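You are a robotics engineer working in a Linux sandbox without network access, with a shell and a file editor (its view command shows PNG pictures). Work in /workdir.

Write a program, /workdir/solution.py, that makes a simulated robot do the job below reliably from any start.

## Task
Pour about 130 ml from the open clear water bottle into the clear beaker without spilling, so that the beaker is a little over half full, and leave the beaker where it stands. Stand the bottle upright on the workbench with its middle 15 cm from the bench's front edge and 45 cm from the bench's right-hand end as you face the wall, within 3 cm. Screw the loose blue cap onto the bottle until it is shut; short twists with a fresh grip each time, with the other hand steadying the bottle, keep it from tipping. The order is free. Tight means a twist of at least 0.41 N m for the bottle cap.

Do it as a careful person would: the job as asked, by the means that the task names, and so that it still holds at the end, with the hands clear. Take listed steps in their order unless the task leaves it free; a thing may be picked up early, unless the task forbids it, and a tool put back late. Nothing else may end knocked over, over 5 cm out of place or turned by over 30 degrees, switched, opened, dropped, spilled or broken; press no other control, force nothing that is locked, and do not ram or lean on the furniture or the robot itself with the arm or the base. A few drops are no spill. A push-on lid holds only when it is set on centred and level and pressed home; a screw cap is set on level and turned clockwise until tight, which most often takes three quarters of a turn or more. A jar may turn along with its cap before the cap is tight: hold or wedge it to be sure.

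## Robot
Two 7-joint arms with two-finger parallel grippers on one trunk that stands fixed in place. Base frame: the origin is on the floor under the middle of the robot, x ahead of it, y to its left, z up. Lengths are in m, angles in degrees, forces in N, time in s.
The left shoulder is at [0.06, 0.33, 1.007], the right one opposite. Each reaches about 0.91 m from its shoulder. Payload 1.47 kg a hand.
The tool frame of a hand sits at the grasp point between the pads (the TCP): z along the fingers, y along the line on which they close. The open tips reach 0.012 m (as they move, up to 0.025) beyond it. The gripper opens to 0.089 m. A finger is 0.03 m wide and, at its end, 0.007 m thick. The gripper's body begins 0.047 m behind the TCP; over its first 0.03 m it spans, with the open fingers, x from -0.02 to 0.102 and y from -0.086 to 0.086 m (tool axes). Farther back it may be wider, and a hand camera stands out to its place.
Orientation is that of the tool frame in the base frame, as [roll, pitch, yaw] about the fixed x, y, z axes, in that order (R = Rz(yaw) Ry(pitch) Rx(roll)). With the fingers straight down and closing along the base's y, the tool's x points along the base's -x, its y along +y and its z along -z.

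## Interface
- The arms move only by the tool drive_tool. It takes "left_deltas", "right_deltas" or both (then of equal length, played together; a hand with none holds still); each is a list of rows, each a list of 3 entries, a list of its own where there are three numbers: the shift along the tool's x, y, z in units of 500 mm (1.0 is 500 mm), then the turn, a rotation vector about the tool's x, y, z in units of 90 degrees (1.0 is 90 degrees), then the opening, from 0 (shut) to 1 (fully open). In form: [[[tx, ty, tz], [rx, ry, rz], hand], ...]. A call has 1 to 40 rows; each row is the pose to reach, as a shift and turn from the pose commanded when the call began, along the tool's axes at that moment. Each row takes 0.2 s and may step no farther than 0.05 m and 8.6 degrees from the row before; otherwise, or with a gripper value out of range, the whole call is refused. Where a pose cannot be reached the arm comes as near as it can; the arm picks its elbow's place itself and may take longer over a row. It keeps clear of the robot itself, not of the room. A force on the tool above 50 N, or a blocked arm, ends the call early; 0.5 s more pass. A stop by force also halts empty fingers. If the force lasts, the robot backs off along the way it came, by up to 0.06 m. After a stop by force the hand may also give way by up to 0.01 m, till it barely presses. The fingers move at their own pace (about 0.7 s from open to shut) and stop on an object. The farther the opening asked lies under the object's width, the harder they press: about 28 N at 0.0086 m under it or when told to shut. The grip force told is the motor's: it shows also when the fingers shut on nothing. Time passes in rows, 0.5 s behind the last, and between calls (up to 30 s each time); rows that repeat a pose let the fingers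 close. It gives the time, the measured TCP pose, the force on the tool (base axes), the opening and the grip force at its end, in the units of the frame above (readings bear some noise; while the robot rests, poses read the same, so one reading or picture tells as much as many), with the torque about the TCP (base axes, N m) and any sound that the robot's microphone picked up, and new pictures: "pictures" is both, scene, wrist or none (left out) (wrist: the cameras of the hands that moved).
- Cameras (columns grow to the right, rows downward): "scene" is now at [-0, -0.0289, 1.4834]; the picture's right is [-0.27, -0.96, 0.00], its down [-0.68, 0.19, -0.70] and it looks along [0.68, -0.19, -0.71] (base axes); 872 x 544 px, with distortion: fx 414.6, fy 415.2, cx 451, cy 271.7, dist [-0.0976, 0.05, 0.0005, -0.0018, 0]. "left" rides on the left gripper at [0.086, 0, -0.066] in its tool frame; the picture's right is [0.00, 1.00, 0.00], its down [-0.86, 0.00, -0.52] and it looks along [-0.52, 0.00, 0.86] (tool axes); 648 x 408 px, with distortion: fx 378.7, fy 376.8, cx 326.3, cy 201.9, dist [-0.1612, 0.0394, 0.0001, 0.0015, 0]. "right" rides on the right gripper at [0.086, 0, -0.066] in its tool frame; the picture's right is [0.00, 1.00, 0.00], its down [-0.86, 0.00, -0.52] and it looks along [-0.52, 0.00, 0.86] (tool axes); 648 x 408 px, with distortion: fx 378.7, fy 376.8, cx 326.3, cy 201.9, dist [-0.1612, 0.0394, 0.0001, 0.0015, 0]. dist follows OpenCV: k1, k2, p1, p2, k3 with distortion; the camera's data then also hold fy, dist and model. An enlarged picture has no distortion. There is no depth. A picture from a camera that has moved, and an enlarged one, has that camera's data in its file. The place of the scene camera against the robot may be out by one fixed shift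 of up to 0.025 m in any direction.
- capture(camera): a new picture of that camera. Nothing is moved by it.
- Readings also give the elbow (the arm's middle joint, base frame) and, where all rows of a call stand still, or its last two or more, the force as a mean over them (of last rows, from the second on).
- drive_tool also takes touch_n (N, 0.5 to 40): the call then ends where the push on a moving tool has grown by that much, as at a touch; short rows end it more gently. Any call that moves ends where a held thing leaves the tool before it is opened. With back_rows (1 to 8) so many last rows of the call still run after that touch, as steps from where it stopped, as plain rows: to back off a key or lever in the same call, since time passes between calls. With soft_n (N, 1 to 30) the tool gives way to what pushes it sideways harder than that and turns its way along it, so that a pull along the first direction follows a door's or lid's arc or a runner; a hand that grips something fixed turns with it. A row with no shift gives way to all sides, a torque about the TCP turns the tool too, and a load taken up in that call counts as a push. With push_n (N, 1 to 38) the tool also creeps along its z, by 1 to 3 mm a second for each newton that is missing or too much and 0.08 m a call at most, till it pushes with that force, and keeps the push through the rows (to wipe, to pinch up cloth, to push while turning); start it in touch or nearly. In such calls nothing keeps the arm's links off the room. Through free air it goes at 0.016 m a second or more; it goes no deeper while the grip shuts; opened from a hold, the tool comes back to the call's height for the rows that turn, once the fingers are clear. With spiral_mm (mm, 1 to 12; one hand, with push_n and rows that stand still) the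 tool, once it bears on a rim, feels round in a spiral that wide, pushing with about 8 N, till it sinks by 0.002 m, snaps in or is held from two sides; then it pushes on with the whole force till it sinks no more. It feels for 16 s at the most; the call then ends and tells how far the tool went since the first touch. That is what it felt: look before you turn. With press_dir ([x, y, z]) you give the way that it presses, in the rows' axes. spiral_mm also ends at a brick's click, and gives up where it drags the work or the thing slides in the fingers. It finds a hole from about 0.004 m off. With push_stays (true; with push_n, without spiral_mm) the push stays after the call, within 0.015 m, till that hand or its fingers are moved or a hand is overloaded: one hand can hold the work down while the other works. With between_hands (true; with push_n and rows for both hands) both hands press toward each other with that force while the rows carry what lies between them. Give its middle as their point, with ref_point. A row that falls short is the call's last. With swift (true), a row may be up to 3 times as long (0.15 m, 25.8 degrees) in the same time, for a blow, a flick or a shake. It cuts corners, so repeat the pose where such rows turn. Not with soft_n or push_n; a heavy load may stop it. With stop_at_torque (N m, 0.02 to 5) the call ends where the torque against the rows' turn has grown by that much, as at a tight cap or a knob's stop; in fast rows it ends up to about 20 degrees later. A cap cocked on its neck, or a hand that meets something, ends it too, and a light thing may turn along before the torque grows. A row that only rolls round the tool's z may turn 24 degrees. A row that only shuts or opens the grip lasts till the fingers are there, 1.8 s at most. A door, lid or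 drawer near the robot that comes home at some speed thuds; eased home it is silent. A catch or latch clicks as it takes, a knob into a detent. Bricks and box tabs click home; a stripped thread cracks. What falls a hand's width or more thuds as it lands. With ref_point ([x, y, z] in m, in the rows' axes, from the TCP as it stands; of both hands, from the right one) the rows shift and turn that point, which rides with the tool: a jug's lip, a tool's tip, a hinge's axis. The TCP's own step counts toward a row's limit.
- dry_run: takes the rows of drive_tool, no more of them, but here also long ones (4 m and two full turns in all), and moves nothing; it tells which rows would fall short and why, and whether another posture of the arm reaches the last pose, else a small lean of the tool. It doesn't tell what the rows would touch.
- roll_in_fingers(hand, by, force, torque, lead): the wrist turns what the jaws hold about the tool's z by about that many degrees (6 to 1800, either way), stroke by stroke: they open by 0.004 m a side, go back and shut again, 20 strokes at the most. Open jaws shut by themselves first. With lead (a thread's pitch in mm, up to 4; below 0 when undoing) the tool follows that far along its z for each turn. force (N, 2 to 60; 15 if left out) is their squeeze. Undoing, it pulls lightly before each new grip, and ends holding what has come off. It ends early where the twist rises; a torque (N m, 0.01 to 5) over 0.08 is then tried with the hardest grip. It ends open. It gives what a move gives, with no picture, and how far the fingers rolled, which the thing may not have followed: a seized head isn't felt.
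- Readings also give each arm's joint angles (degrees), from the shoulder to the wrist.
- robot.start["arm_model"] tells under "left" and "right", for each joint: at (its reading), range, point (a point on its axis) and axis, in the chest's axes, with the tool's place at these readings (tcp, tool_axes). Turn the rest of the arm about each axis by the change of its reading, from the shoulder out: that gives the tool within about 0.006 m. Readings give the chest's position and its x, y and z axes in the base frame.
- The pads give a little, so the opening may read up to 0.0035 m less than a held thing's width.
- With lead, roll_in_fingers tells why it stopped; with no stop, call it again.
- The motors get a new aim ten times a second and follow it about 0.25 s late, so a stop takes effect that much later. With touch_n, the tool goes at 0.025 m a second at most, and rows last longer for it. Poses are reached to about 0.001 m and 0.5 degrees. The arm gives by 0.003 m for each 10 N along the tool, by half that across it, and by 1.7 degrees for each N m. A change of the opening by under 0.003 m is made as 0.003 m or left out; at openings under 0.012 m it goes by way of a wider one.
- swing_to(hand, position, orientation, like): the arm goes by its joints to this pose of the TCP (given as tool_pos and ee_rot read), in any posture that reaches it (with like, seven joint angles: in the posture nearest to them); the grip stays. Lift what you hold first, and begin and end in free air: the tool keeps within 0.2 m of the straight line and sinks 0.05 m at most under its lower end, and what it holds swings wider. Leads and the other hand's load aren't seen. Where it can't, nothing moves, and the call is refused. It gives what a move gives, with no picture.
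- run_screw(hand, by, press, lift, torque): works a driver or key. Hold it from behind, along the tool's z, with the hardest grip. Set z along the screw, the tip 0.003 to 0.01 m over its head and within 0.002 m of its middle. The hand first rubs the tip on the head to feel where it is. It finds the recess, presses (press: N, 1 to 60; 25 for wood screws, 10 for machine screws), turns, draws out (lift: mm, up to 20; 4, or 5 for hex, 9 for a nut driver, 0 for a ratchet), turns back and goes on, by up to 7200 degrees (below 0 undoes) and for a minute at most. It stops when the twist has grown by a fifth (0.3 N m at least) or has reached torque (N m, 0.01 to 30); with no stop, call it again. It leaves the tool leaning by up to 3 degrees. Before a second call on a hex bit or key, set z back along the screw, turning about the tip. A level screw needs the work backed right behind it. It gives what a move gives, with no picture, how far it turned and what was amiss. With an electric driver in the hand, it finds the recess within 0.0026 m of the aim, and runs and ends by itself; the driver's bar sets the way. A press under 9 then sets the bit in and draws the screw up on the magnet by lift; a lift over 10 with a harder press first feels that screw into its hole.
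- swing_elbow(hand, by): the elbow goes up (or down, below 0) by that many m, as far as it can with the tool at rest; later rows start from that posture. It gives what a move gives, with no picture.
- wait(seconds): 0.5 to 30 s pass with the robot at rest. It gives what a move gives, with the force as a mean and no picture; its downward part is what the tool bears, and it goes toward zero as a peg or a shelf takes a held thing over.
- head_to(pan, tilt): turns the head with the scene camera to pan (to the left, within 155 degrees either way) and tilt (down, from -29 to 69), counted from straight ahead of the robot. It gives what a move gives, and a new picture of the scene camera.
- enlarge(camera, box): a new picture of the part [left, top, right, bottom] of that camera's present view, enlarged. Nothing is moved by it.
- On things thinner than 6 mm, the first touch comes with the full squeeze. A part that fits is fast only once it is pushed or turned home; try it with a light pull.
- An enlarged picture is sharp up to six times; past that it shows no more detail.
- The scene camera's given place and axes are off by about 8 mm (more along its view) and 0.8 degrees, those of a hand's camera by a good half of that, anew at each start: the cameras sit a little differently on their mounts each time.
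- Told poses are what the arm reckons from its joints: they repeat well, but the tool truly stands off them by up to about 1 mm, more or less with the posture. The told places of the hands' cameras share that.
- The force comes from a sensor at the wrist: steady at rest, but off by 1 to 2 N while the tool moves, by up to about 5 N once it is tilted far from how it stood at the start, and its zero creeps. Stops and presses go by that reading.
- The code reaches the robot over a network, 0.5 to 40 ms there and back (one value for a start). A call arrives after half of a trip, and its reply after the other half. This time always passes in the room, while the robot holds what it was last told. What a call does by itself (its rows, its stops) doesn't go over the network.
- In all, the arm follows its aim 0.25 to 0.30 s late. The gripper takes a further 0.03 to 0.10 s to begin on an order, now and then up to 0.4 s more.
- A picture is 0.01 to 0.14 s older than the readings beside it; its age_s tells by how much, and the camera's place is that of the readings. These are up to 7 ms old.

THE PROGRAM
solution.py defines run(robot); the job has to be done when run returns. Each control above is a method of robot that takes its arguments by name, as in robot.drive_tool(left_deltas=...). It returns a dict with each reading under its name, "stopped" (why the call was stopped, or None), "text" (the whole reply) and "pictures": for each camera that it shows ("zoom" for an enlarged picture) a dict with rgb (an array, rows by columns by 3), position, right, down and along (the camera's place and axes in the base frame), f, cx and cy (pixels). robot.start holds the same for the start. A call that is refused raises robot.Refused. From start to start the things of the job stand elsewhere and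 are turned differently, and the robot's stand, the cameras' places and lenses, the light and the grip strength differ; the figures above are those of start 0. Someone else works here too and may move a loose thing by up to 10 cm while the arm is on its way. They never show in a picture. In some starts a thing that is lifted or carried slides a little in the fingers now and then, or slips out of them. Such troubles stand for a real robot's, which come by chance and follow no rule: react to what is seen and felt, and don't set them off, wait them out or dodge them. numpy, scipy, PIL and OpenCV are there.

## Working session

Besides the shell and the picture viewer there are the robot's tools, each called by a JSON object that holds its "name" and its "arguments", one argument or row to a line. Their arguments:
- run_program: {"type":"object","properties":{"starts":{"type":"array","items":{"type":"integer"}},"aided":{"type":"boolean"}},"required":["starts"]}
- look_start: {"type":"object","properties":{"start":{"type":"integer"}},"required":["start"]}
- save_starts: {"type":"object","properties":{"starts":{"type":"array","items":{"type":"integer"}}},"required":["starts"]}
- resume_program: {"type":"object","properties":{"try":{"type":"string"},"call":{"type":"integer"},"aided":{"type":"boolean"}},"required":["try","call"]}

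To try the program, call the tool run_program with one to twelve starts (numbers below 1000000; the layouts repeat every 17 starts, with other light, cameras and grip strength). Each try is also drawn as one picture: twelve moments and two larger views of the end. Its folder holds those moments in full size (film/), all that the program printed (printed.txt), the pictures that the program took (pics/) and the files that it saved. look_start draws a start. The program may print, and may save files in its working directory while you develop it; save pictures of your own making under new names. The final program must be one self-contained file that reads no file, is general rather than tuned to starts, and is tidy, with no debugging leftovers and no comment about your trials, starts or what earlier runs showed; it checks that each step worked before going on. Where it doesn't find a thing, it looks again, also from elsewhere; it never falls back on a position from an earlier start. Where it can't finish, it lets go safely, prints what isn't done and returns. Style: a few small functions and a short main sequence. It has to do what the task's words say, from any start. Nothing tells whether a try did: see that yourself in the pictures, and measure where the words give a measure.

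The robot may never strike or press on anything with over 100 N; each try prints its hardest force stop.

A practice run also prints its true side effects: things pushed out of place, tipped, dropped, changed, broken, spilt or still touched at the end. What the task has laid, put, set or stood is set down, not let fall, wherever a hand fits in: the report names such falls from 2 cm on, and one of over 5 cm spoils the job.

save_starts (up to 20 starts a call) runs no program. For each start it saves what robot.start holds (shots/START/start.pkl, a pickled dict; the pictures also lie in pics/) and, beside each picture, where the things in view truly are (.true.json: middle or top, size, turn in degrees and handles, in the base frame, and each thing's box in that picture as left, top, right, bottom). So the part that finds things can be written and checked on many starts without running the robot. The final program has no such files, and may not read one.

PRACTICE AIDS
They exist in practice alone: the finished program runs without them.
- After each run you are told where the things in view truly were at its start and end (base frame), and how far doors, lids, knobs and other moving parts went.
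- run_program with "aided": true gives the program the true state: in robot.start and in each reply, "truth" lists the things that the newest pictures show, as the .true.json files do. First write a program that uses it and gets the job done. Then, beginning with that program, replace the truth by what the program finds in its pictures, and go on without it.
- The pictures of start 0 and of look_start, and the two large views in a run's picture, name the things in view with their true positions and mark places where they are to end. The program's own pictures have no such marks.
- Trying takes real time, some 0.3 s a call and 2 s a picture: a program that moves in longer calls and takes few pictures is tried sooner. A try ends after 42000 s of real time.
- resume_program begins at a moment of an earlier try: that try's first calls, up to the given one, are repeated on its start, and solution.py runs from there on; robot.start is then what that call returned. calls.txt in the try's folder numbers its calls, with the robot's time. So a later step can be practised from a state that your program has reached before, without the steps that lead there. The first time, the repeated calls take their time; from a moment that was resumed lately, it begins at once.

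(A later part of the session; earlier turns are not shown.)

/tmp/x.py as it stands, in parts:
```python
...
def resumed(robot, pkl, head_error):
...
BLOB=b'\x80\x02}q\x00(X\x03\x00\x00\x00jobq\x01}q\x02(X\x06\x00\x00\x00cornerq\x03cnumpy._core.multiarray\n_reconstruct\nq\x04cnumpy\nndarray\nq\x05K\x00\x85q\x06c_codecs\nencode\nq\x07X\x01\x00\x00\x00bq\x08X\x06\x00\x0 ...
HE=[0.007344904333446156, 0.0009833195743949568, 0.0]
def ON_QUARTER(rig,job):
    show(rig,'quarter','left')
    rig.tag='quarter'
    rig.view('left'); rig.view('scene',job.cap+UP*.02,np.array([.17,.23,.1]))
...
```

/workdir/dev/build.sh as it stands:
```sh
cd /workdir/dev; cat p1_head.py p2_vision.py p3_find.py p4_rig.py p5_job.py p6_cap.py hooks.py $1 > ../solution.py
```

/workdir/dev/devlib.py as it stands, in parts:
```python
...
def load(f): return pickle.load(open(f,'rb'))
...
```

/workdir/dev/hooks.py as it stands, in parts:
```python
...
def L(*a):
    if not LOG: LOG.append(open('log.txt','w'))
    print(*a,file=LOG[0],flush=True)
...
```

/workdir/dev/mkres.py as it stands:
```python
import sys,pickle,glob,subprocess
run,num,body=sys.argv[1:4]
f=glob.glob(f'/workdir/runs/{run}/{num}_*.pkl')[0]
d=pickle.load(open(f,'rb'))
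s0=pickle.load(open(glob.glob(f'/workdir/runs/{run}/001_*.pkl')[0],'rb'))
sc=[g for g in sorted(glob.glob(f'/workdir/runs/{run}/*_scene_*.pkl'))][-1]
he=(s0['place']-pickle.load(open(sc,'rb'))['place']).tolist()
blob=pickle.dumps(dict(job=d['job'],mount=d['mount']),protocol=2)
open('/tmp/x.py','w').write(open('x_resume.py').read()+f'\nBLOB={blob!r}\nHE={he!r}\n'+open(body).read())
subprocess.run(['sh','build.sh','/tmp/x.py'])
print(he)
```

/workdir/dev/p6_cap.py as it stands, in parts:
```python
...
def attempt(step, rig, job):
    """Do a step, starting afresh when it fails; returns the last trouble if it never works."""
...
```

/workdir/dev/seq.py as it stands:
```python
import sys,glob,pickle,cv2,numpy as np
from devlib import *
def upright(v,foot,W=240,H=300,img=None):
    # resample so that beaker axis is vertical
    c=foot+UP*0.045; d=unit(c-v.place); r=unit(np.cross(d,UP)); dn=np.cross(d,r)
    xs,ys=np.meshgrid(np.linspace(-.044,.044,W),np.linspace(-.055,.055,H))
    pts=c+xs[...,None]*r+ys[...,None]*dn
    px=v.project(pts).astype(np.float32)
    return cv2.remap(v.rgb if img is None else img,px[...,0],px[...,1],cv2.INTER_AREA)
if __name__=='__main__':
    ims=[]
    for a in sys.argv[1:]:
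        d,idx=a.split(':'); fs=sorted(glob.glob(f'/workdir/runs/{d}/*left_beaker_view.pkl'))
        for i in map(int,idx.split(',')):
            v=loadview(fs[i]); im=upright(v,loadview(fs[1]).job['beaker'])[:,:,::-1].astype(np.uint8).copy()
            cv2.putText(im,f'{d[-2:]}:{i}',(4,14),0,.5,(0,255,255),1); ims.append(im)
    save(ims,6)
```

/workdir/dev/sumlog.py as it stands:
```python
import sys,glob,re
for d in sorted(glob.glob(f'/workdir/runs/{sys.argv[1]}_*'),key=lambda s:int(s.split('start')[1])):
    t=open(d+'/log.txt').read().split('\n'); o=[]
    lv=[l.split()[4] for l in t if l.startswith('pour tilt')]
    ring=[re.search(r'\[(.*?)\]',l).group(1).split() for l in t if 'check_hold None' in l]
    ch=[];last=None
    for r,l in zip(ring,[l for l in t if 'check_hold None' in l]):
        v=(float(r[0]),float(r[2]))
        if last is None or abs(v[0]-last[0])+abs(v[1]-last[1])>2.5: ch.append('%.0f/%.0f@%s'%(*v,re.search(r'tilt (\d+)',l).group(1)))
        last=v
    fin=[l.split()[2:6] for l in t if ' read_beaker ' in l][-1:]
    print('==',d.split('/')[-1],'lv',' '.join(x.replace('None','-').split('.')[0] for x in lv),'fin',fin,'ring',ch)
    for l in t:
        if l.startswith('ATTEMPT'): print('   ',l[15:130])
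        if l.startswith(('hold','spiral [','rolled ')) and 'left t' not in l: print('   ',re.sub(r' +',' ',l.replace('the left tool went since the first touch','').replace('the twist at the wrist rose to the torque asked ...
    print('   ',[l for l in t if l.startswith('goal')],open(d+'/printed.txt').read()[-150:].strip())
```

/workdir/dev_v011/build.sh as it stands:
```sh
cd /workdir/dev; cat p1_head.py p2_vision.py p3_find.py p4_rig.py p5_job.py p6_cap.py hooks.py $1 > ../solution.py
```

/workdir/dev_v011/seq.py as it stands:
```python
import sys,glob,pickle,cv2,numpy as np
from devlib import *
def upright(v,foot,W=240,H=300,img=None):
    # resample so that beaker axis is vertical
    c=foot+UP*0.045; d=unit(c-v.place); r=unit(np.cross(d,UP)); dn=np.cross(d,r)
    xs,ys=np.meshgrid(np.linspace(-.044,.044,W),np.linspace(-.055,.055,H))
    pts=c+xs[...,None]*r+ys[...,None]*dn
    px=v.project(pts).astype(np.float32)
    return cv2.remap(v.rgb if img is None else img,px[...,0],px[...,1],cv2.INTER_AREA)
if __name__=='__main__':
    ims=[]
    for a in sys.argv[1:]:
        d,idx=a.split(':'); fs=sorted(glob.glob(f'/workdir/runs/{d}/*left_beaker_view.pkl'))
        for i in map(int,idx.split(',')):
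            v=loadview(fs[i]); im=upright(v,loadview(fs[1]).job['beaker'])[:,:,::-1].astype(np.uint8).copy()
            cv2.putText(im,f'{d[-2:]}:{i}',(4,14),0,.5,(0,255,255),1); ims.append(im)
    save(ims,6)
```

{"name": "run_program", "arguments": {
  "starts": [36,40,44,45,46,49,50]
}}

```text
start 36: the program ran to its end; ended at 198 s after 133 calls; force stops 0; side effects: none; picture: runs/015_start36/film.png
truly, at the start (base frame, m): water bottle middle [0.682, 0.008, 0.944], turned 44.0 degrees; beaker middle [0.647, -0.109, 0.893], turned -79.0 degrees; workbench middle [0.95, 0.65, 0.425], turned -90.0 degrees
truly, at the end (base frame, m): water bottle middle [0.7, 0.114, 0.944], turned 82.0 degrees; beaker middle [0.647, -0.109, 0.893], turned -79.0 degrees; workbench middle [0.95, 0.65, 0.425], turned -90.0 degrees; bottle cap middle [0.7, 0.114, 1.034], turned -41.0 degrees
truly, parts that move: solder spool turns from 0 (shut) to 360 (open) degrees: -0 at the start, -0 to -0 on the way, -0 at the end; temperature dial turns from -100 (shut) to 100 (open) degrees: 0 at the start, 0 to 0 on the way, 0 at the end; servo tester switch turns from -12 (shut) to 12 (open) degrees: -12 at the start, -12 to -12 on the way, -12 at the end; servo tester dial turns from -90 (shut) to 90 (open) degrees: 0 at the start, 0 to 0 on the way, 0 at the end; encoder knob turns from 0 (shut) to 360 (open) degrees: 0 at the start, 0 to 0 on the way, 0 at the end; station switch turns from -12 (shut) to 12 (open) degrees: -12 at the start, -12 to -12 on the way, -12 at the end
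Done: about 131 ml poured, the cap tight and the bottle at its place.

start 40: the program ran to its end; ended at 205 s after 137 calls; force stops 0; side effects: none; picture: runs/015_start40/film.png
truly, at the start (base frame, m): water bottle middle [0.673, 0.037, 0.944], turned 44.0 degrees; beaker middle [0.651, -0.269, 0.893], turned -116.0 degrees; workbench middle [0.95, 0.65, 0.425], turned -90.0 degrees
truly, at the end (base frame, m): water bottle middle [0.702, 0.112, 0.944], turned 48.0 degrees; beaker middle [0.651, -0.269, 0.893], turned -116.0 degrees; workbench middle [0.95, 0.65, 0.425], turned -90.0 degrees; bottle cap middle [0.702, 0.112, 1.034], turned -43.0 degrees
truly, parts that move: solder spool turns from 0 (shut) to 360 (open) degrees: -0 at the start, -0 to -0 on the way, -0 at the end; left bay's plus spring slides from 0 (shut) to 2 (open) mm: -0 at the start, -0 to -0 on the way, -0 at the end; right bay's plus spring slides from 0 (shut) to 2 (open) mm: -0 at the start, -0 to -0 on the way, -0 at the end; servo tester switch turns from -12 (shut) to 12 (open) degrees: -12 at the start, -12 to -12 on the way, -12 at the end; servo tester dial turns from -90 (shut) to 90 (open) degrees: 0 at the start, 0 to 0 on the way, 0 at the end; station switch turns from -12 (shut) to 12 (open) degrees: -12 at the start, -12 to -12 on the way, -12 at the end; temperature dial turns from -100 (shut) to 100 (open) degrees: 0 at the start, 0 to 0 on the way, 0 at the end
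Done: about 134 ml poured, the cap tight and the bottle at its place.

start 44: the program ran to its end; ended at 205 s after 139 calls; force stops 0; side effects: none; picture: runs/015_start44/film.png
truly, at the start (base frame, m): water bottle middle [0.577, 0.016, 0.944], turned 70.0 degrees; beaker middle [0.723, -0.22, 0.893], turned -139.0 degrees; workbench middle [0.9, 0.7, 0.425], turned -90.0 degrees; bottle cap middle [0.64, 0.28, 0.858], turned -90.0 degrees
truly, at the end (base frame, m): water bottle middle [0.647, 0.168, 0.944], turned 78.0 degrees; beaker middle [0.723, -0.22, 0.893], turned -139.0 degrees; workbench middle [0.9, 0.7, 0.425], turned -90.0 degrees; bottle cap middle [0.647, 0.168, 1.034], turned -42.0 degrees
truly, parts that move: solder spool turns from 0 (shut) to 360 (open) degrees: -0 at the start, -0 to -0 on the way, -0 at the end; temperature dial turns from -100 (shut) to 100 (open) degrees: 0 at the start, 0 to 0 on the way, 0 at the end; left bay's plus spring slides from 0 (shut) to 2 (open) mm: -0 at the start, -0 to -0 on the way, -0 at the end; right bay's plus spring slides from 0 (shut) to 2 (open) mm: -0 at the start, -0 to -0 on the way, -0 at the end; servo tester switch turns from -12 (shut) to 12 (open) degrees: -12 at the start, -12 to -12 on the way, -12 at the end; servo tester dial turns from -90 (shut) to 90 (open) degrees: 0 at the start, 0 to 0 on the way, 0 at the end; encoder knob turns from 0 (shut) to 360 (open) degrees: 0 at the start, 0 to 0 on the way, 0 at the end; station switch turns from -12 (shut) to 12 (open) degrees: -12 at the start, -12 to -12 on the way, -12 at the end
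Done: about 135 ml poured, the cap tight and the bottle at its place.

start 45: the program ran to its end; ended at 197 s after 135 calls; force stops 0; side effects: none; picture: runs/015_start45/film.png
truly, at the start (base frame, m): water bottle middle [0.648, -0.049, 0.944], turned 20.0 degrees; beaker middle [0.762, -0.151, 0.893], turned 26.0 degrees; workbench middle [0.95, 0.65, 0.425], turned -90.0 degrees
truly, at the end (base frame, m): water bottle middle [0.703, 0.112, 0.944], turned 25.0 degrees; beaker middle [0.762, -0.151, 0.893], turned 26.0 degrees; workbench middle [0.95, 0.65, 0.425], turned -90.0 degrees; bottle cap middle [0.703, 0.112, 1.034], turned -45.0 degrees
truly, parts that move: solder spool turns from 0 (shut) to 360 (open) degrees: -0 at the start, -0 to -0 on the way, -0 at the end; right bay's plus spring slides from 0 (shut) to 2 (open) mm: -0 at the start, -0 to -0 on the way, -0 at the end; left bay's plus spring slides from 0 (shut) to 2 (open) mm: -0 at the start, -0 to -0 on the way, -0 at the end; servo tester switch turns from -12 (shut) to 12 (open) degrees: -12 at the start, -12 to -12 on the way, -12 at the end; encoder knob turns from 0 (shut) to 360 (open) degrees: 0 at the start, 0 to 0 on the way, 0 at the end; station switch turns from -12 (shut) to 12 (open) degrees: -12 at the start, -12 to -12 on the way, -12 at the end; temperature dial turns from -100 (shut) to 100 (open) degrees: 0 at the start, 0 to 0 on the way, 0 at the end
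Done: about 131 ml poured, the cap tight and the bottle at its place.

start 46: the program ran to its end; ended at 205 s after 139 calls; force stops 0; side effects: none; picture: runs/015_start46/film.png
truly, at the start (base frame, m): water bottle middle [0.592, -0.069, 0.944], turned 151.0 degrees; beaker middle [0.603, -0.229, 0.893], turned -138.0 degrees; workbench middle [0.95, 0.6, 0.425], turned -90.0 degrees
truly, at the end (base frame, m): water bottle middle [0.704, 0.061, 0.944], turned 157.0 degrees; beaker middle [0.603, -0.229, 0.893], turned -138.0 degrees; workbench middle [0.95, 0.6, 0.425], turned -90.0 degrees
truly, parts that move: solder spool turns from 0 (shut) to 360 (open) degrees: -0 at the start, -0 to -0 on the way, -0 at the end; servo tester switch turns from -12 (shut) to 12 (open) degrees: -12 at the start, -12 to -12 on the way, -12 at the end; servo tester dial turns from -90 (shut) to 90 (open) degrees: 0 at the start, 0 to 0 on the way, 0 at the end; station switch turns from -12 (shut) to 12 (open) degrees: -12 at the start, -12 to -12 on the way, -12 at the end; temperature dial turns from -100 (shut) to 100 (open) degrees: 0 at the start, 0 to 0 on the way, 0 at the end
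Done: about 133 ml poured, the cap tight and the bottle at its place.

start 49: the program ran to its end; ended at 199 s after 133 calls; force stops 0; side effects: none; picture: runs/015_start49/film.png
truly, at the start (base frame, m): water bottle middle [0.728, 0.005, 0.944], turned 170.0 degrees; beaker middle [0.633, -0.193, 0.893], turned 178.0 degrees; workbench middle [0.95, 0.65, 0.425], turned -90.0 degrees
truly, at the end (base frame, m): water bottle middle [0.701, 0.11, 0.944], turned 175.0 degrees; beaker middle [0.633, -0.193, 0.893], turned 178.0 degrees; workbench middle [0.95, 0.65, 0.425], turned -90.0 degrees; bottle cap middle [0.701, 0.11, 1.034], turned -45.0 degrees
truly, parts that move: solder spool turns from 0 (shut) to 360 (open) degrees: -0 at the start, -0 to -0 on the way, -0 at the end; temperature dial turns from -100 (shut) to 100 (open) degrees: 0 at the start, 0 to 0 on the way, 0 at the end; left bay's plus spring slides from 0 (shut) to 2 (open) mm: -0 at the start, -0 to -0 on the way, -0 at the end; right bay's plus spring slides from 0 (shut) to 2 (open) mm: -0 at the start, -0 to -0 on the way, -0 at the end; servo tester switch turns from -12 (shut) to 12 (open) degrees: -12 at the start, -12 to -12 on the way, -12 at the end; servo tester dial turns from -90 (shut) to 90 (open) degrees: 0 at the start, 0 to 0 on the way, 0 at the end; station switch turns from -12 (shut) to 12 (open) degrees: -12 at the start, -12 to -12 on the way, -12 at the end
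Done: about 128 ml poured, the cap tight and the bottle at its place.

start 50: the program ran to its end; ended at 208 s after 137 calls; force stops 0; side effects: none; picture: runs/015_start50/film.png
truly, at the start (base frame, m): water bottle middle [0.663, 0.074, 0.944], turned -43.0 degrees; beaker middle [0.633, -0.19, 0.893], turned -120.0 degrees; workbench middle [0.95, 0.7, 0.425], turned -90.0 degrees
truly, at the end (base frame, m): water bottle middle [0.703, 0.167, 0.944], turned -32.0 degrees; beaker middle [0.633, -0.19, 0.893], turned -120.0 degrees; workbench middle [0.95, 0.7, 0.425], turned -90.0 degrees; bottle cap middle [0.703, 0.167, 1.034], turned -36.0 degrees
truly, parts that move: solder spool turns from 0 (shut) to 360 (open) degrees: -0 at the start, -0 to -0 on the way, -0 at the end; left bay's plus spring slides from 0 (shut) to 2 (open) mm: -0 at the start, -0 to -0 on the way, -0 at the end; right bay's plus spring slides from 0 (shut) to 2 (open) mm: -0 at the start, -0 to -0 on the way, -0 at the end; servo tester switch turns from -12 (shut) to 12 (open) degrees: -12 at the start, -12 to -12 on the way, -12 at the end; servo tester dial turns from -90 (shut) to 90 (open) degrees: 0 at the start, 0 to 0 on the way, 0 at the end; encoder knob turns from 0 (shut) to 360 (open) degrees: 0 at the start, 0 to 0 on the way, 0 at the end; station switch turns from -12 (shut) to 12 (open) degrees: -12 at the start, -12 to -12 on the way, -12 at the end; temperature dial turns from -100 (shut) to 100 (open) degrees: 0 at the start, 0 to 0 on the way, 0 at the end
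Done: about 131 ml poured, the cap tight and the bottle at its place.
```

```bash
cd /workdir/dev; python3 sumlog.py 015 | cut -c1-260; cat fin.py; cat unwrap.py
```

```text
== 015_start36 lv - - - - - - - 7 25 37 60 80 95 108 117 123 126 fin [['131.358', '0.250', '129.987', '132.487']] ring ['71/-1@0']
    hold [0.0008 0.001 0.0293] bottle [0.601 0.1992 0.85 ] depth 0.01249496530523131
    rolled 265.0 4 TQ
    ['goal [0.7017 0.1152 0.85  ] time 192.9'] Done: about 131 ml poured, the cap tight and the bottle at its place.
== 015_start40 lv - - - - - - - - 18 38 57 76 88 103 110 122 123 126 fin [['133.759', '0.257', '132.144', '134.644']] ring ['68/2@0']
    hold [0.0006 0.0009 0.029 ] bottle [0.5991 0.1997 0.85 ] depth 0.012671966384485867
    rolled 265.0 4 TQ
    ['goal [0.7012 0.1126 0.85  ] time 200.2'] Done: about 134 ml poured, the cap tight and the bottle at its place.
== 015_start44 lv - - - - - - - 11 23 36 57 75 93 103 114 120 125 131 fin [['134.960', '0.299', '134.164', '135.664']] ring ['79/2@0']
    hold [0.0015 0.0019 0.0283] bottle [0.546 0.2068 0.85 ] depth 0.0023429553737761566
    rolled 256.0 4 TQ
    ['goal [0.6456 0.1679 0.85  ] time 200.1'] Done: about 135 ml poured, the cap tight and the bottle at its place.
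== 015_start45 lv - - - - - - - 11 21 31 52 74 95 105 118 123 127 fin [['131.218', '0.186', '130.953', '131.453']] ring ['73/2@0']
    hold [0.0003 0.001 0.0279] bottle [0.6024 0.1978 0.85 ] depth 0.011640233886091478
    rolled 265.0 4 TQ
    ['goal [0.7033 0.1126 0.85  ] time 191.8'] Done: about 131 ml poured, the cap tight and the bottle at its place.
== 015_start46 lv - - - - - - - - 23 38 60 81 97 110 114 122 125 127 128 fin [['132.878', '0.231', '131.846', '134.346']] ring ['73/3@0']
    hold [0.0003 0.0003 0.0284] bottle [0.6037 0.1911 0.85 ] depth 0.011971236830686571
    rolled 263.0 4 TQ
    ['goal [0.7016 0.0601 0.85  ] time 199.5'] Done: about 133 ml poured, the cap tight and the bottle at its place.
== 015_start49 lv - - - - - - - - 18 33 54 81 97 107 116 122 127 fin [['128.325', '0.216', '127.209', '129.209']] ring ['76/3@0']
    hold [0.0001 0.0011 0.0283] bottle [0.6001 0.1994 0.85 ] depth 0.011777234341114662
    rolled 266.0 4 TQ
    ['goal [0.702  0.1109 0.85  ] time 193.8'] Done: about 128 ml poured, the cap tight and the bottle at its place.
== 015_start50 lv - - - - - - - 4 23 34 60 79 95 105 112 119 124 131 fin [['130.862', '0.231', '130.604', '131.104']] ring ['75/4@0']
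    hold [0. 0.0005 0.0291] bottle [0.6014 0.1992 0.85 ] depth 0.002802457338147546
    rolled 243.0 4 TQ
    ['goal [0.7022 0.1672 0.85  ] time 203.2'] Done: about 131 ml poured, the cap tight and the bottle at its place.
from seq import *
ims=[];ims2=[]
for d in sorted(glob.glob(f'/workdir/runs/{sys.argv[1]}_*'),key=lambda s:int(s.split('start')[1])):
    fs=sorted(glob.glob(d+'/*left_beaker_view.pkl'))
    if not fs: continue
    v=loadview(fs[-1]); im=upright(v,v.job['beaker'])[:,:,::-1].astype(np.uint8).copy(); cv2.putText(im,d.split('start')[1],(4,14),0,.5,(0,255,255),1); ims.append(im)
    e=glob.glob(d+'/*scene_end.pkl')
    if e: v=loadview(e[0]); ims2.append(upright(v,v.job['beaker'])[:,:,::-1].astype(np.uint8).copy())
save(ims+ims2,6)
from devlib import *
def unwrap(v,foot,radius,near,W=300,Hh=425):
    b=bearing(v.place,foot)+(180 if near else 0)
    a=b+np.linspace(-75,75,W)*(1 if near else -1); z=np.linspace(.09,.005,Hh)
    pts=foot+radius*heading(a)[None]+z[:,None,None]*UP
    px=v.project(pts).astype(np.float32); im=cv2.remap(v.rgb,px[...,0],px[...,1],cv2.INTER_LINEAR)[:,:,::-1]
    im=np.clip((im-im.mean())*1.8+128,0,255).astype(np.uint8).copy()
    for ml in (50,100,130,150,200):
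        h=BEAKER_ZERO+ml*1e-6/(np.pi*BEAKER_BORE**2); y=int(round((.09-h)/.085*(Hh-1)))
        im[y,::4]=(0,0,255) if ml==130 else (0,255,0)
    y=int(round((.09-.085)/.085*(Hh-1))); im[y,::4]=(255,255,0)
    return im
if __name__=='__main__':
    ims=[]
    for s,near in ((48,0),(35,0),(38,1),(47,0)):
        v=loadview(sorted(glob.glob(f'/workdir/runs/012_start{s}/*left_beaker_view.pkl'))[-1]); v0=loadview(sorted(glob.glob(f'/workdir/runs/012_start{s}/*left_beaker_view.pkl'))[1])
        ims.append(np.vstack([unwrap(v0,v.job['beaker'],BEAKER[0],near),unwrap(v,v.job['beaker'],BEAKER_BORE,near)]))
    save(ims,4)
```

View /workdir/runs/015_start46/film.png

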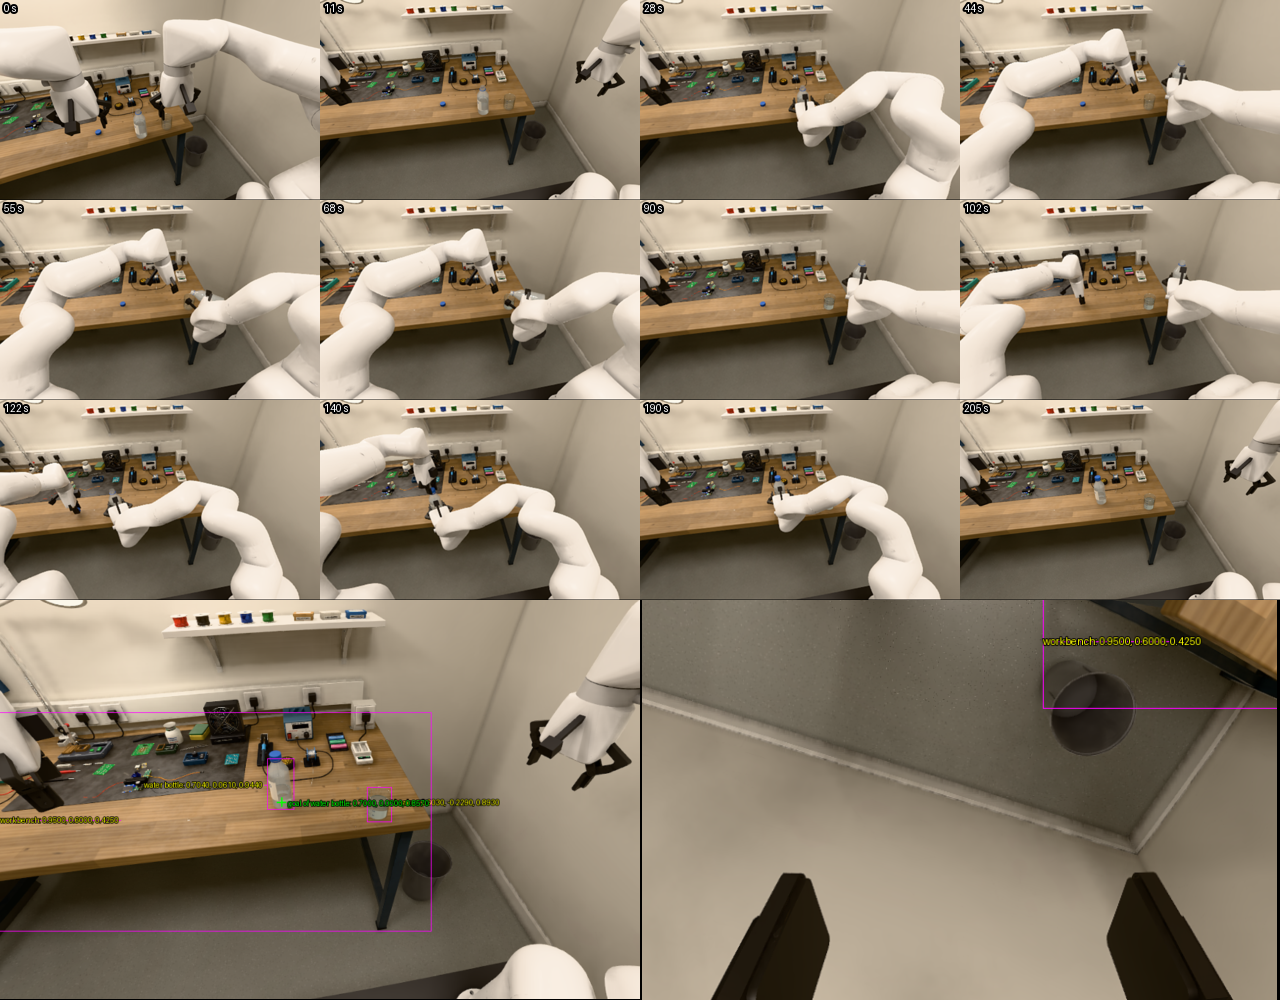

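```bash
cd /workdir/dev; python3 fin.py 015; python3 -c "
import cv2; im=cv2.imread('/workdir/view/a.png'); print(im.shape)"
```

```text
(900, 1440, 3)
```

View /workdir/view/a.png

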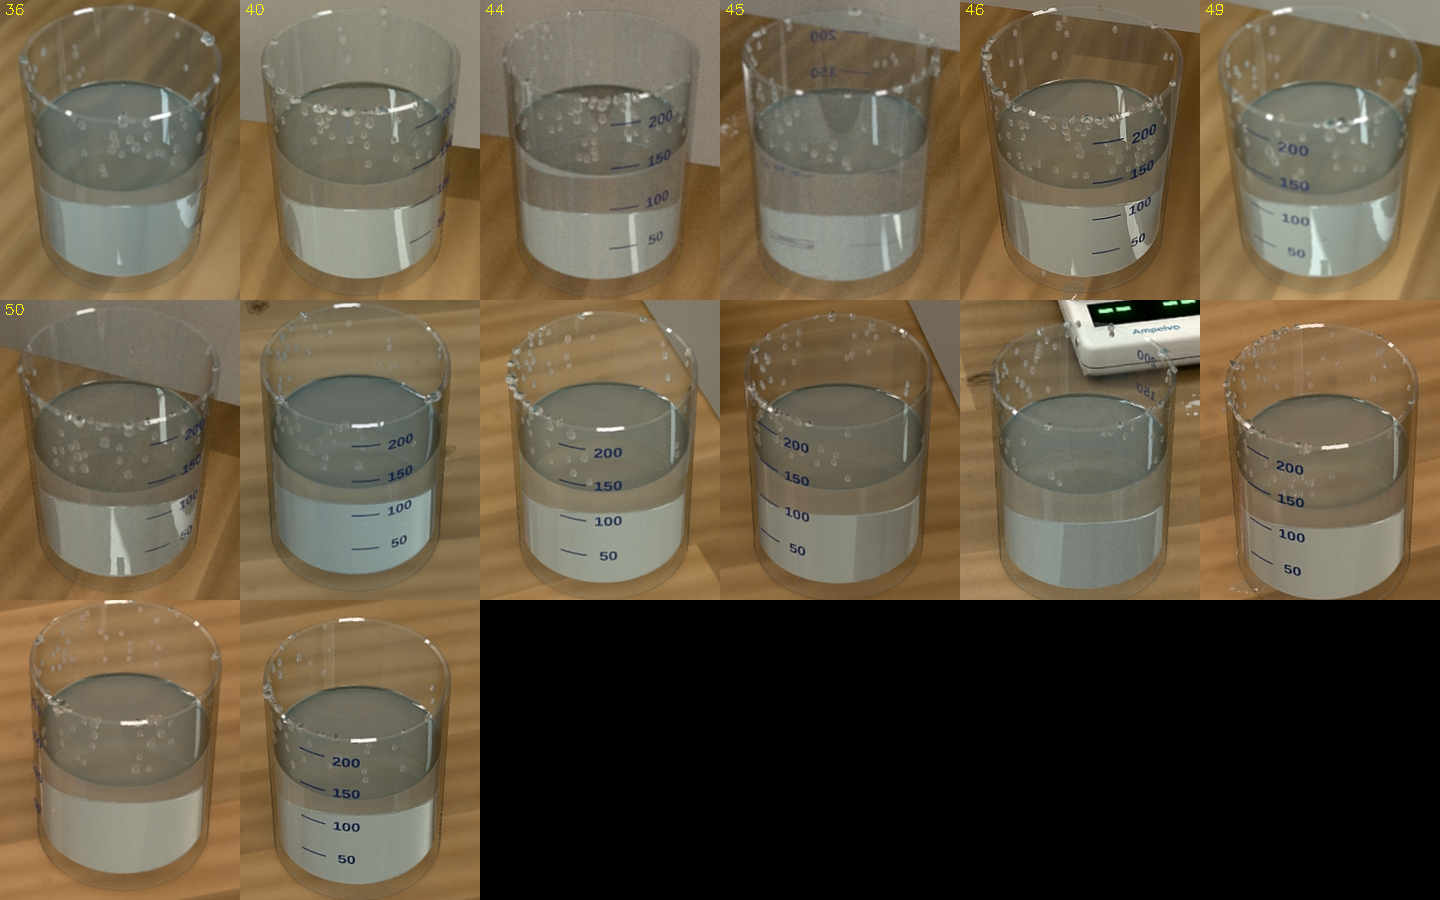

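```bash
cd /workdir/dev; cat truth.py | head -30; python3 - <<'E'
import glob,json,pickle
import numpy as np
rows={}
for d in sorted(glob.glob('/workdir/shots/*')):
    s=int(d.split('/')[-1])
    fs=glob.glob(d+'/pics/*scene*.true.json')
    if not fs: continue
    t=json.load(open(fs[0]))
    if s==0 or not rows: print(str(t)[:600])
    rows[s]=t
print(sorted(rows))
E
```

```text
import json,glob,numpy as np
TRUE={}
for s in range(17):
    o={}
    for f in glob.glob(f'/workdir/shots/{s}/pics/*.true.json'):
        for x in json.load(open(f))['things']:
            n=x['name']; c=np.array([*x['centre'][:2],.85]) if 'centre' in x else None
            if n=='beaker': o['beaker']=c
            elif n=='water bottle': o['bottle']=c
            elif n=='workbench': o['corner']=c-[.4,.99,0]
            elif 'cap' in n: o['cap']=c
    TRUE[s]=o
if __name__=='__main__':
    for s,o in TRUE.items(): print(s,{k:tuple(float(x) for x in v[:2].round(3)) for k,v in o.items()})
{'time_s': 0.0, 'things': [{'name': 'water bottle', 'centre': [0.599, 0.051, 0.944], 'size': [0.066, 0.066, 0.188], 'yaw': 29.0, 'tilt': 0, 'foot_top_z': [0.85, 1.038], 'box': [298, 216, 348, 305]}, {'name': 'beaker', 'centre': [0.607, -0.21, 0.893], 'size': [0.068, 0.066, 0.085], 'yaw': 145.0, 'tilt': 0, 'foot_top_z': [0.85, 0.935], 'box': [436, 226, 471, 277]}, {'name': 'workbench', 'centre': [0.95, 0.7, 0.425], 'size': [1.98, 0.8, 0.85], 'yaw': -90.0, 'tilt': 0, 'foot_top_z': [0.0, 0.85], 'box': [-3, 125, 496, 435]}]}
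[0, 1, 2, 3, 4, 5, 6, 7, 8, 9, 10, 11, 12, 13, 14, 15, 16]
```

```bash
cd /workdir/runs; cat 015_start44/log.txt | grep -v "check_hold\|read_beaker\|pour tilt\|beaker_stands" | cut -c1-200; head -24 015_start36/calls.txt
```

```text
#0 fit_mount ([ 84.    5.  -63.1] .. 0.800)  
#0 fit_mount ([ 90.   -3.5 -68.1] .. 0.710)  
#1 find_corner ([ 485.9 -264.4  850. ] [   2.6 1000.     0. ])  
#2 find_bottle [564.7  36.9 844.7]  
#3 find_beaker [ 703.4 -198.5  850. ] 0.174 0.059 
#4 find_cap ([636.9 305.2 836.2] [   0.    0. 1000.]) 1.000 
#4 fit_mount ([ 90.   -3.5 -68.1] .. 0.710)  
#5 find_corner ([ 503.3 -284.6  850. ] [-17.  999.9   0. ])  
#6 find_bottle [577.9  16.4 849.8]  
#6 find_beaker [ 726.8 -223.1  850. ] 0.103 0.054 
#7 find_bottle [577.7  17.1 849.3]  
#7 find_beaker None 0.068 0.037 
#7 take_bottle None   t31.1 [577.3  18.  939.9] q[33, 21, 13, 128, -141, 68, 157] g0.0633
#7 carry None   t40.8 [ 674.3 -341.4 1089.4] q[12, 1, -4, 127, -134, 48, 145] g0.0633
#8 find_beaker [ 724.8 -220.5  850. ] 0.117 
#8 watch_beaker None   t46.4 [ 673.7  -25.3 1073. ] q[14, 38, 19, 55, 8, 70, 132] g0.0887
#50 find_cap ([641.6 278.4 847.8] [   0.    0. 1000.]) 1.000 
#51 find_cap ([640.7 277.9 848. ] [   0.    0. 1000.]) 1.000 
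#51 grip_cap None   t99.9 [640.4 278.7 901. ] q[-3, 25, 10, 95, -5, 60, 108] g0.0336
#51 take_cap None   t99.9 [640.4 278.7 901. ] q[-3, 25, 10, 95, -5, 60, 108] g0.0336
#51 carry None   t111.5 [ 545.2  209.4 1092.6] q[38, 21, 19, 102, -132, 48, 135] g0.0633
   STOP drive_tool 119.6 stopped in row 28 (right hand): the force on the tool changed by as much as was asked; the commanded pose now lies on the row's line, as far along as the tool got
   STOP drive_tool 120.6 stopped in row 3 (right hand): the force on the tool changed by as much as was asked; the commanded pose now lies on the row's line, as far along as the tool got
#51 set_down None   t120.6 [545.9 209.7 940.2] q[41, 36, 18, 105, -143, 62, 148] g0.0633
#51 regrip None   t124.6 [545.2 209.1 924.9] q[41, 38, 18, 105, -144, 64, 149] g0.0633
#52 find_bottle [546.  206.8 847.7]  
#52 cap_in_hand [ 543.3  207.  1076.5] 0.887  t134.1 [ 544.8  208.9 1104.8] q[0, 5, 15, 88, -1, 87, 75] g0.0336
   STOP drive_tool 137.5 stopped in row 5 (left hand): the force on the tool changed by as much as was asked; the commanded pose now lies on the row's line, as far along as the tool got
   STOP drive_tool 138.5 stopped in row 2 (left hand): the force on the tool changed by as much as was asked; the commanded pose now lies on the row's line, as far along as the tool got
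hold [0.0015 0.0019 0.0283] bottle [0.546  0.2068 0.85  ] depth 0.0023429553737761566
touch left t 138.5 [0.5485, 0.2093, 1.064] q [0, 5, 15, 95, -1, 80, 75] F [-0.3, -0.3, 0.4] g 0.0336 stopped in row 2 (left hand): the force on the tool changed by as much as was asked; the commanded 
   STOP drive_tool 145.0 stopped in row 3 (left hand): it sank and bears again, or is held from two sides; the commanded pose is now the measured one
spiral ['the left tool went since the first touch: [-0.0032, -0.0022, -0.0093]'] 0.01184295537377622
spiral left t 145.0 [0.5452, 0.2071, 1.0545] q [0, 4, 15, 98, -1, 78, 75] F [0.3, 0.6, 0.8] g 0.0336 stopped in row 3 (left hand): it sank and bears again, or is held from two sides; the commanded pos
#52 seat_cap None   t145.0 [ 545.2  207.1 1054.5] q[0, 4, 15, 98, -1, 78, 75] g0.0336
   STOP roll_in_fingers 173.4 the twist at the wrist rose to the torque asked for
rolled 256.0 4 the twist at the wrist rose to the torque asked for
rolled left t 173.4 [0.5458, 0.207, 1.0531] q [2, 4, 12, 98, -2, 78, 46] F [-0.2, 0.1, 0.4] g 0.0503 the twist at the wrist rose to the torque asked for
#52 screw_cap None   t173.4 [ 545.8  207.  1053.1] q[2, 4, 12, 98, -2, 78, 46] g0.0503
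#53 find_bottle [545.7 206.5 848.4]  
#53 carry None   t184.7 [645.2 167.7 965.1] q[35, 40, 16, 94, -141, 56, 144] g0.0633
   STOP drive_tool 188.3 stopped in row 15 (right hand): the force on the tool changed by as much as was asked; the commanded pose now lies on the row's line, as far along as the tool got
   STOP drive_tool 189.4 stopped in row 2 (right hand): the force on the tool changed by as much as was asked; the commanded pose now lies on the row's line, as far along as the tool got
#53 set_down None   t189.4 [645.9 167.7 924.8] q[36, 45, 16, 93, -143, 59, 146] g0.0633
#54 find_bottle [647.6 168.9 849.6]  
#54 find_beaker None  
goal [0.6456 0.1679 0.85  ] time 200.1
1 5.5 s swing_to
2 9.5 s drive_tool
3 9.5 s capture
4 9.8 s capture
5 11.2 s head_to
6 11.2 s capture
7 11.3 s enlarge
8 11.4 s enlarge
9 12.6 s enlarge
10 15.9 s drive_tool
11 15.9 s capture
12 16.2 s capture
13 21.7 s swing_to
14 24.1 s drive_tool
15 24.1 s capture
16 24.6 s dry_run
17 26.4 s drive_tool
18 26.4 s capture
19 28.8 s drive_tool
20 30.2 s drive_tool
21 34.4 s drive_tool
22 38.3 s drive_tool
23 38.3 s dry_run
24 43.5 s drive_tool
```

```bash
cd /workdir/dev; python3 truth.py; cat > x_moved.py <<'E'
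def run(robot):
    rig,job=resumed(robot,BLOB,HE)
    job.bottle=job.bottle+[0.095,0.02,0]; job.beaker=job.beaker+[-0.06,0.075,0]; job.cap=job.cap+[-0.07,0.07,0]
    for step in (pour,cap_bottle,stand_bottle):
        r=attempt(step,rig,job); L('RESULT',step.__name__,r); print(step.__name__,r,job.poured)
        if r: break
E
ls ../runs/015_start44/00*; python3 mkres.py 015_start44 006 x_moved.py
```

```text
0 {'bottle': (0.599, 0.051), 'beaker': (0.607, -0.21), 'corner': (0.55, -0.29)}
1 {'bottle': (0.593, -0.046), 'beaker': (0.62, -0.341), 'corner': (0.5, -0.39), 'cap': (0.64, 0.18)}
2 {'bottle': (0.682, 0.008), 'beaker': (0.647, -0.109), 'corner': (0.55, -0.34)}
3 {'bottle': (0.612, -0.022), 'beaker': (0.608, -0.163), 'corner': (0.55, -0.39)}
4 {'bottle': (0.637, 0.009), 'beaker': (0.827, -0.184), 'corner': (0.6, -0.29)}
5 {'bottle': (0.676, -0.047), 'beaker': (0.679, -0.143), 'corner': (0.5, -0.34), 'cap': (0.64, 0.23)}
6 {'bottle': (0.673, 0.037), 'beaker': (0.651, -0.269), 'corner': (0.55, -0.34)}
7 {'bottle': (0.769, 0.007), 'beaker': (0.7, -0.11), 'corner': (0.6, -0.29)}
8 {'bottle': (0.711, 0.081), 'beaker': (0.597, 0.008), 'corner': (0.55, -0.29)}
9 {'bottle': (0.548, 0.002), 'beaker': (0.669, -0.281), 'corner': (0.5, -0.34)}
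10 {'bottle': (0.577, 0.016), 'beaker': (0.723, -0.22), 'corner': (0.5, -0.29)}
11 {'bottle': (0.648, -0.049), 'beaker': (0.762, -0.151), 'corner': (0.55, -0.34)}
12 {'bottle': (0.592, -0.069), 'beaker': (0.603, -0.229), 'corner': (0.55, -0.39)}
13 {'bottle': (0.613, -0.03), 'beaker': (0.75, -0.158), 'corner': (0.55, -0.34), 'cap': (0.69, 0.23)}
14 {'bottle': (0.612, 0.031), 'beaker': (0.583, -0.072), 'corner': (0.5, -0.29)}
15 {'bottle': (0.728, 0.005), 'beaker': (0.633, -0.193), 'corner': (0.55, -0.34)}
16 {'bottle': (0.663, 0.074), 'beaker': (0.633, -0.19), 'corner': (0.55, -0.29)}
../runs/015_start44/001_scene_from_head.pkl
../runs/015_start44/002_scene_findings.pkl
../runs/015_start44/003_scene_findings.pkl
../runs/015_start44/004_scene_findings.pkl
../runs/015_start44/005_right_from_hand.pkl
../runs/015_start44/006_right_look_at_bottle.pkl
../runs/015_start44/007_right_look_at_bottle.pkl
../runs/015_start44/008_left_beaker_view.pkl
../runs/015_start44/009_right_check_hold.pkl
[-0.01740286010404407, 0.020313024202328563, 0.0]
```

{"name": "resume_program", "arguments": {
  "try": "015_start44",
  "call": 13
}}

```text
start 44: the program ran to its end; ended at 201 s after 128 calls; force stops 0; side effects: none; picture: runs/016_start44/film.png
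truly, at the start (base frame, m): water bottle middle [0.577, 0.016, 0.944], turned 70.0 degrees; beaker middle [0.723, -0.22, 0.893], turned -139.0 degrees; workbench middle [0.9, 0.7, 0.425], turned -90.0 degrees; bottle cap middle [0.64, 0.28, 0.858], turned -90.0 degrees
truly, at the end (base frame, m): water bottle middle [0.646, 0.168, 0.944], turned 77.0 degrees; beaker middle [0.723, -0.22, 0.893], turned -139.0 degrees; workbench middle [0.9, 0.7, 0.425], turned -90.0 degrees; bottle cap middle [0.646, 0.168, 1.034], turned -40.0 degrees
truly, parts that move: solder spool turns from 0 (shut) to 360 (open) degrees: -0 at the start, -0 to -0 on the way, -0 at the end; left bay's plus spring slides from 0 (shut) to 2 (open) mm: -0 at the start, -0 to -0 on the way, -0 at the end; right bay's plus spring slides from 0 (shut) to 2 (open) mm: -0 at the start, -0 to -0 on the way, -0 at the end; temperature dial turns from -100 (shut) to 100 (open) degrees: 0 at the start, 0 to 0 on the way, 0 at the end; encoder knob turns from 0 (shut) to 360 (open) degrees: 0 at the start, 0 to 0 on the way, 0 at the end; servo tester switch turns from -12 (shut) to 12 (open) degrees: -12 at the start, -12 to -12 on the way, -12 at the end; servo tester dial turns from -90 (shut) to 90 (open) degrees: 0 at the start, 0 to 0 on the way, 0 at the end; station switch turns from -12 (shut) to 12 (open) degrees: -12 at the start, -12 to -12 on the way, -12 at the end
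pour None 132.8537117625627
cap_bottle None 132.8537117625627
stand_bottle None 132.8537117625627
```

```bash
cd /workdir/runs; cat 016_start44/log.txt | grep -v "check_hold\|read_beaker\|pour tilt\|beaker_stands\|STOP" | cut -c1-160 | head -24
```

```text
#1 find_bottle [577.6  16.4 848.7]  
#1 find_beaker [ 726.5 -222.4  850. ] 0.111 0.056 
#2 find_bottle [578.3  16.5 849.9]  
#2 find_beaker [ 727.5 -223.1  850. ] 0.099 0.064 
#3 find_bottle [577.7  17.  849.7]  
#3 find_beaker None 0.070 0.038 
#3 take_bottle None   t33.9 [577.4  16.9 940.1] q[33, 21, 13, 128, -140, 68, 157] g0.0633
#3 carry None   t43.6 [ 672.4 -341.3 1088.8] q[12, 0, -4, 127, -134, 48, 145] g0.0633
#4 find_beaker [ 724.8 -221.4  850. ] 0.120 
#4 watch_beaker None   t49.2 [ 675.   -24.9 1072.5] q[14, 38, 19, 55, 8, 70, 132] g0.0887
RESULT pour None
#44 find_cap ([643.4 277.4 847.6] [   0.    0. 1000.]) 1.000 
#45 find_cap ([641.9 278.4 847.8] [   0.    0. 1000.]) 1.000 
#46 find_cap ([640.6 278.  847.9] [   0.    0. 1000.]) 1.000 
#46 grip_cap None   t102.3 [640.6 277.6 901.2] q[-2, 25, 9, 95, -4, 60, 108] g0.0336
#46 take_cap None   t102.3 [640.6 277.6 901.2] q[-2, 25, 9, 95, -4, 60, 108] g0.0336
#46 carry None   t113.9 [ 546.8  210.2 1091.5] q[38, 22, 21, 102, -132, 48, 135] g0.0633
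#46 set_down None   t123.2 [547.1 210.1 940. ] q[42, 36, 17, 105, -143, 63, 149] g0.0633
#46 regrip None   t127.1 [546.7 210.2 924.9] q[42, 38, 17, 105, -144, 64, 150] g0.0633
#47 find_bottle [546.9 207.7 847.3]  
#47 cap_in_hand [ 545.3  209.3 1075.7] 0.887  t136.6 [ 546.2  210.1 1104.4] q[0, 5, 14, 88, -1, 87, 75] g0.0336
hold [0.0009 0.0008 0.0287] bottle [0.5469 0.2077 0.85  ] depth 0.002547824597799897
touch left t 140.9 [0.5486, 0.2083, 1.0642] q [0, 5, 14, 95, -1, 80, 75] F [-0.2, 0.0, 0.1] g 0.0336 stopped in row 2 (left hand): the force on the tool changed
spiral ['the left tool went since the first touch: [-0.0026, -0.0018, -0.0093]'] 0.011647824597800005
```

```bash
cd /workdir/dev; mkdir -p old15; cp p[0-9]_*.py hooks.py old15/; grep -n "DBG\|\bL(\|show(" p[0-9]_*.py | cut -c1-140
python3 - <<'E'
import re,glob
for f in sorted(glob.glob('p[0-9]_*.py')):
    s=open(f).read()
    s=''.join(l for l in s.splitlines(True) if not re.match(r'\s*(DBG\.|L\()',l))
    open(f,'w').write(s)
E
echo ---; grep -n "DBG\|\bL(\|show(" p[0-9]_*.py; grep -n "for share\|share, foot, axis" p3_find.py; python3 -m pyflakes --version 2>&1 | head -1
```

```text
p3_find.py:71:        DBG.append(share)
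p3_find.py:86:    DBG.append(share)
p3_find.py:122:        DBG.append(match.max())
p3_find.py:130:    DBG.append(match)
p3_find.py:194:    DBG.append(strengths.sum()); DBG.extend(found)
p5_job.py:323:        L('pour tilt %.2f level'%tilt,level,'poured %.1f'%job.poured,'limit',job.last_tilts and np.median(job.last_tilts)+.5)
p6_cap.py:106:        L('hold',hold,'bottle',job.bottle,'depth',mouth[2]-rig.pose('left')[0][2]); show(rig,'touch','left')
p6_cap.py:109:            L('spiral',[l for l in rig.now['text'].split('\n') if 'first touch' in l],mouth[2]-rig.pose('left')[0][2]); show(r
p6_cap.py:124:    L('rolled',reply["fingers rolled"],reply['strokes'],reply['stopped']); show(rig,'rolled','left')
p6_cap.py:128:    L('undone',rig.now['text'][:300]); show(rig,'undone','left')
p6_cap.py:226:            L('ATTEMPT FAILED',step.__name__,reason)
---
70:        share, foot, axis = max(fits, key=lambda fit: fit[0])
python3.13: No module named pyflakes
```

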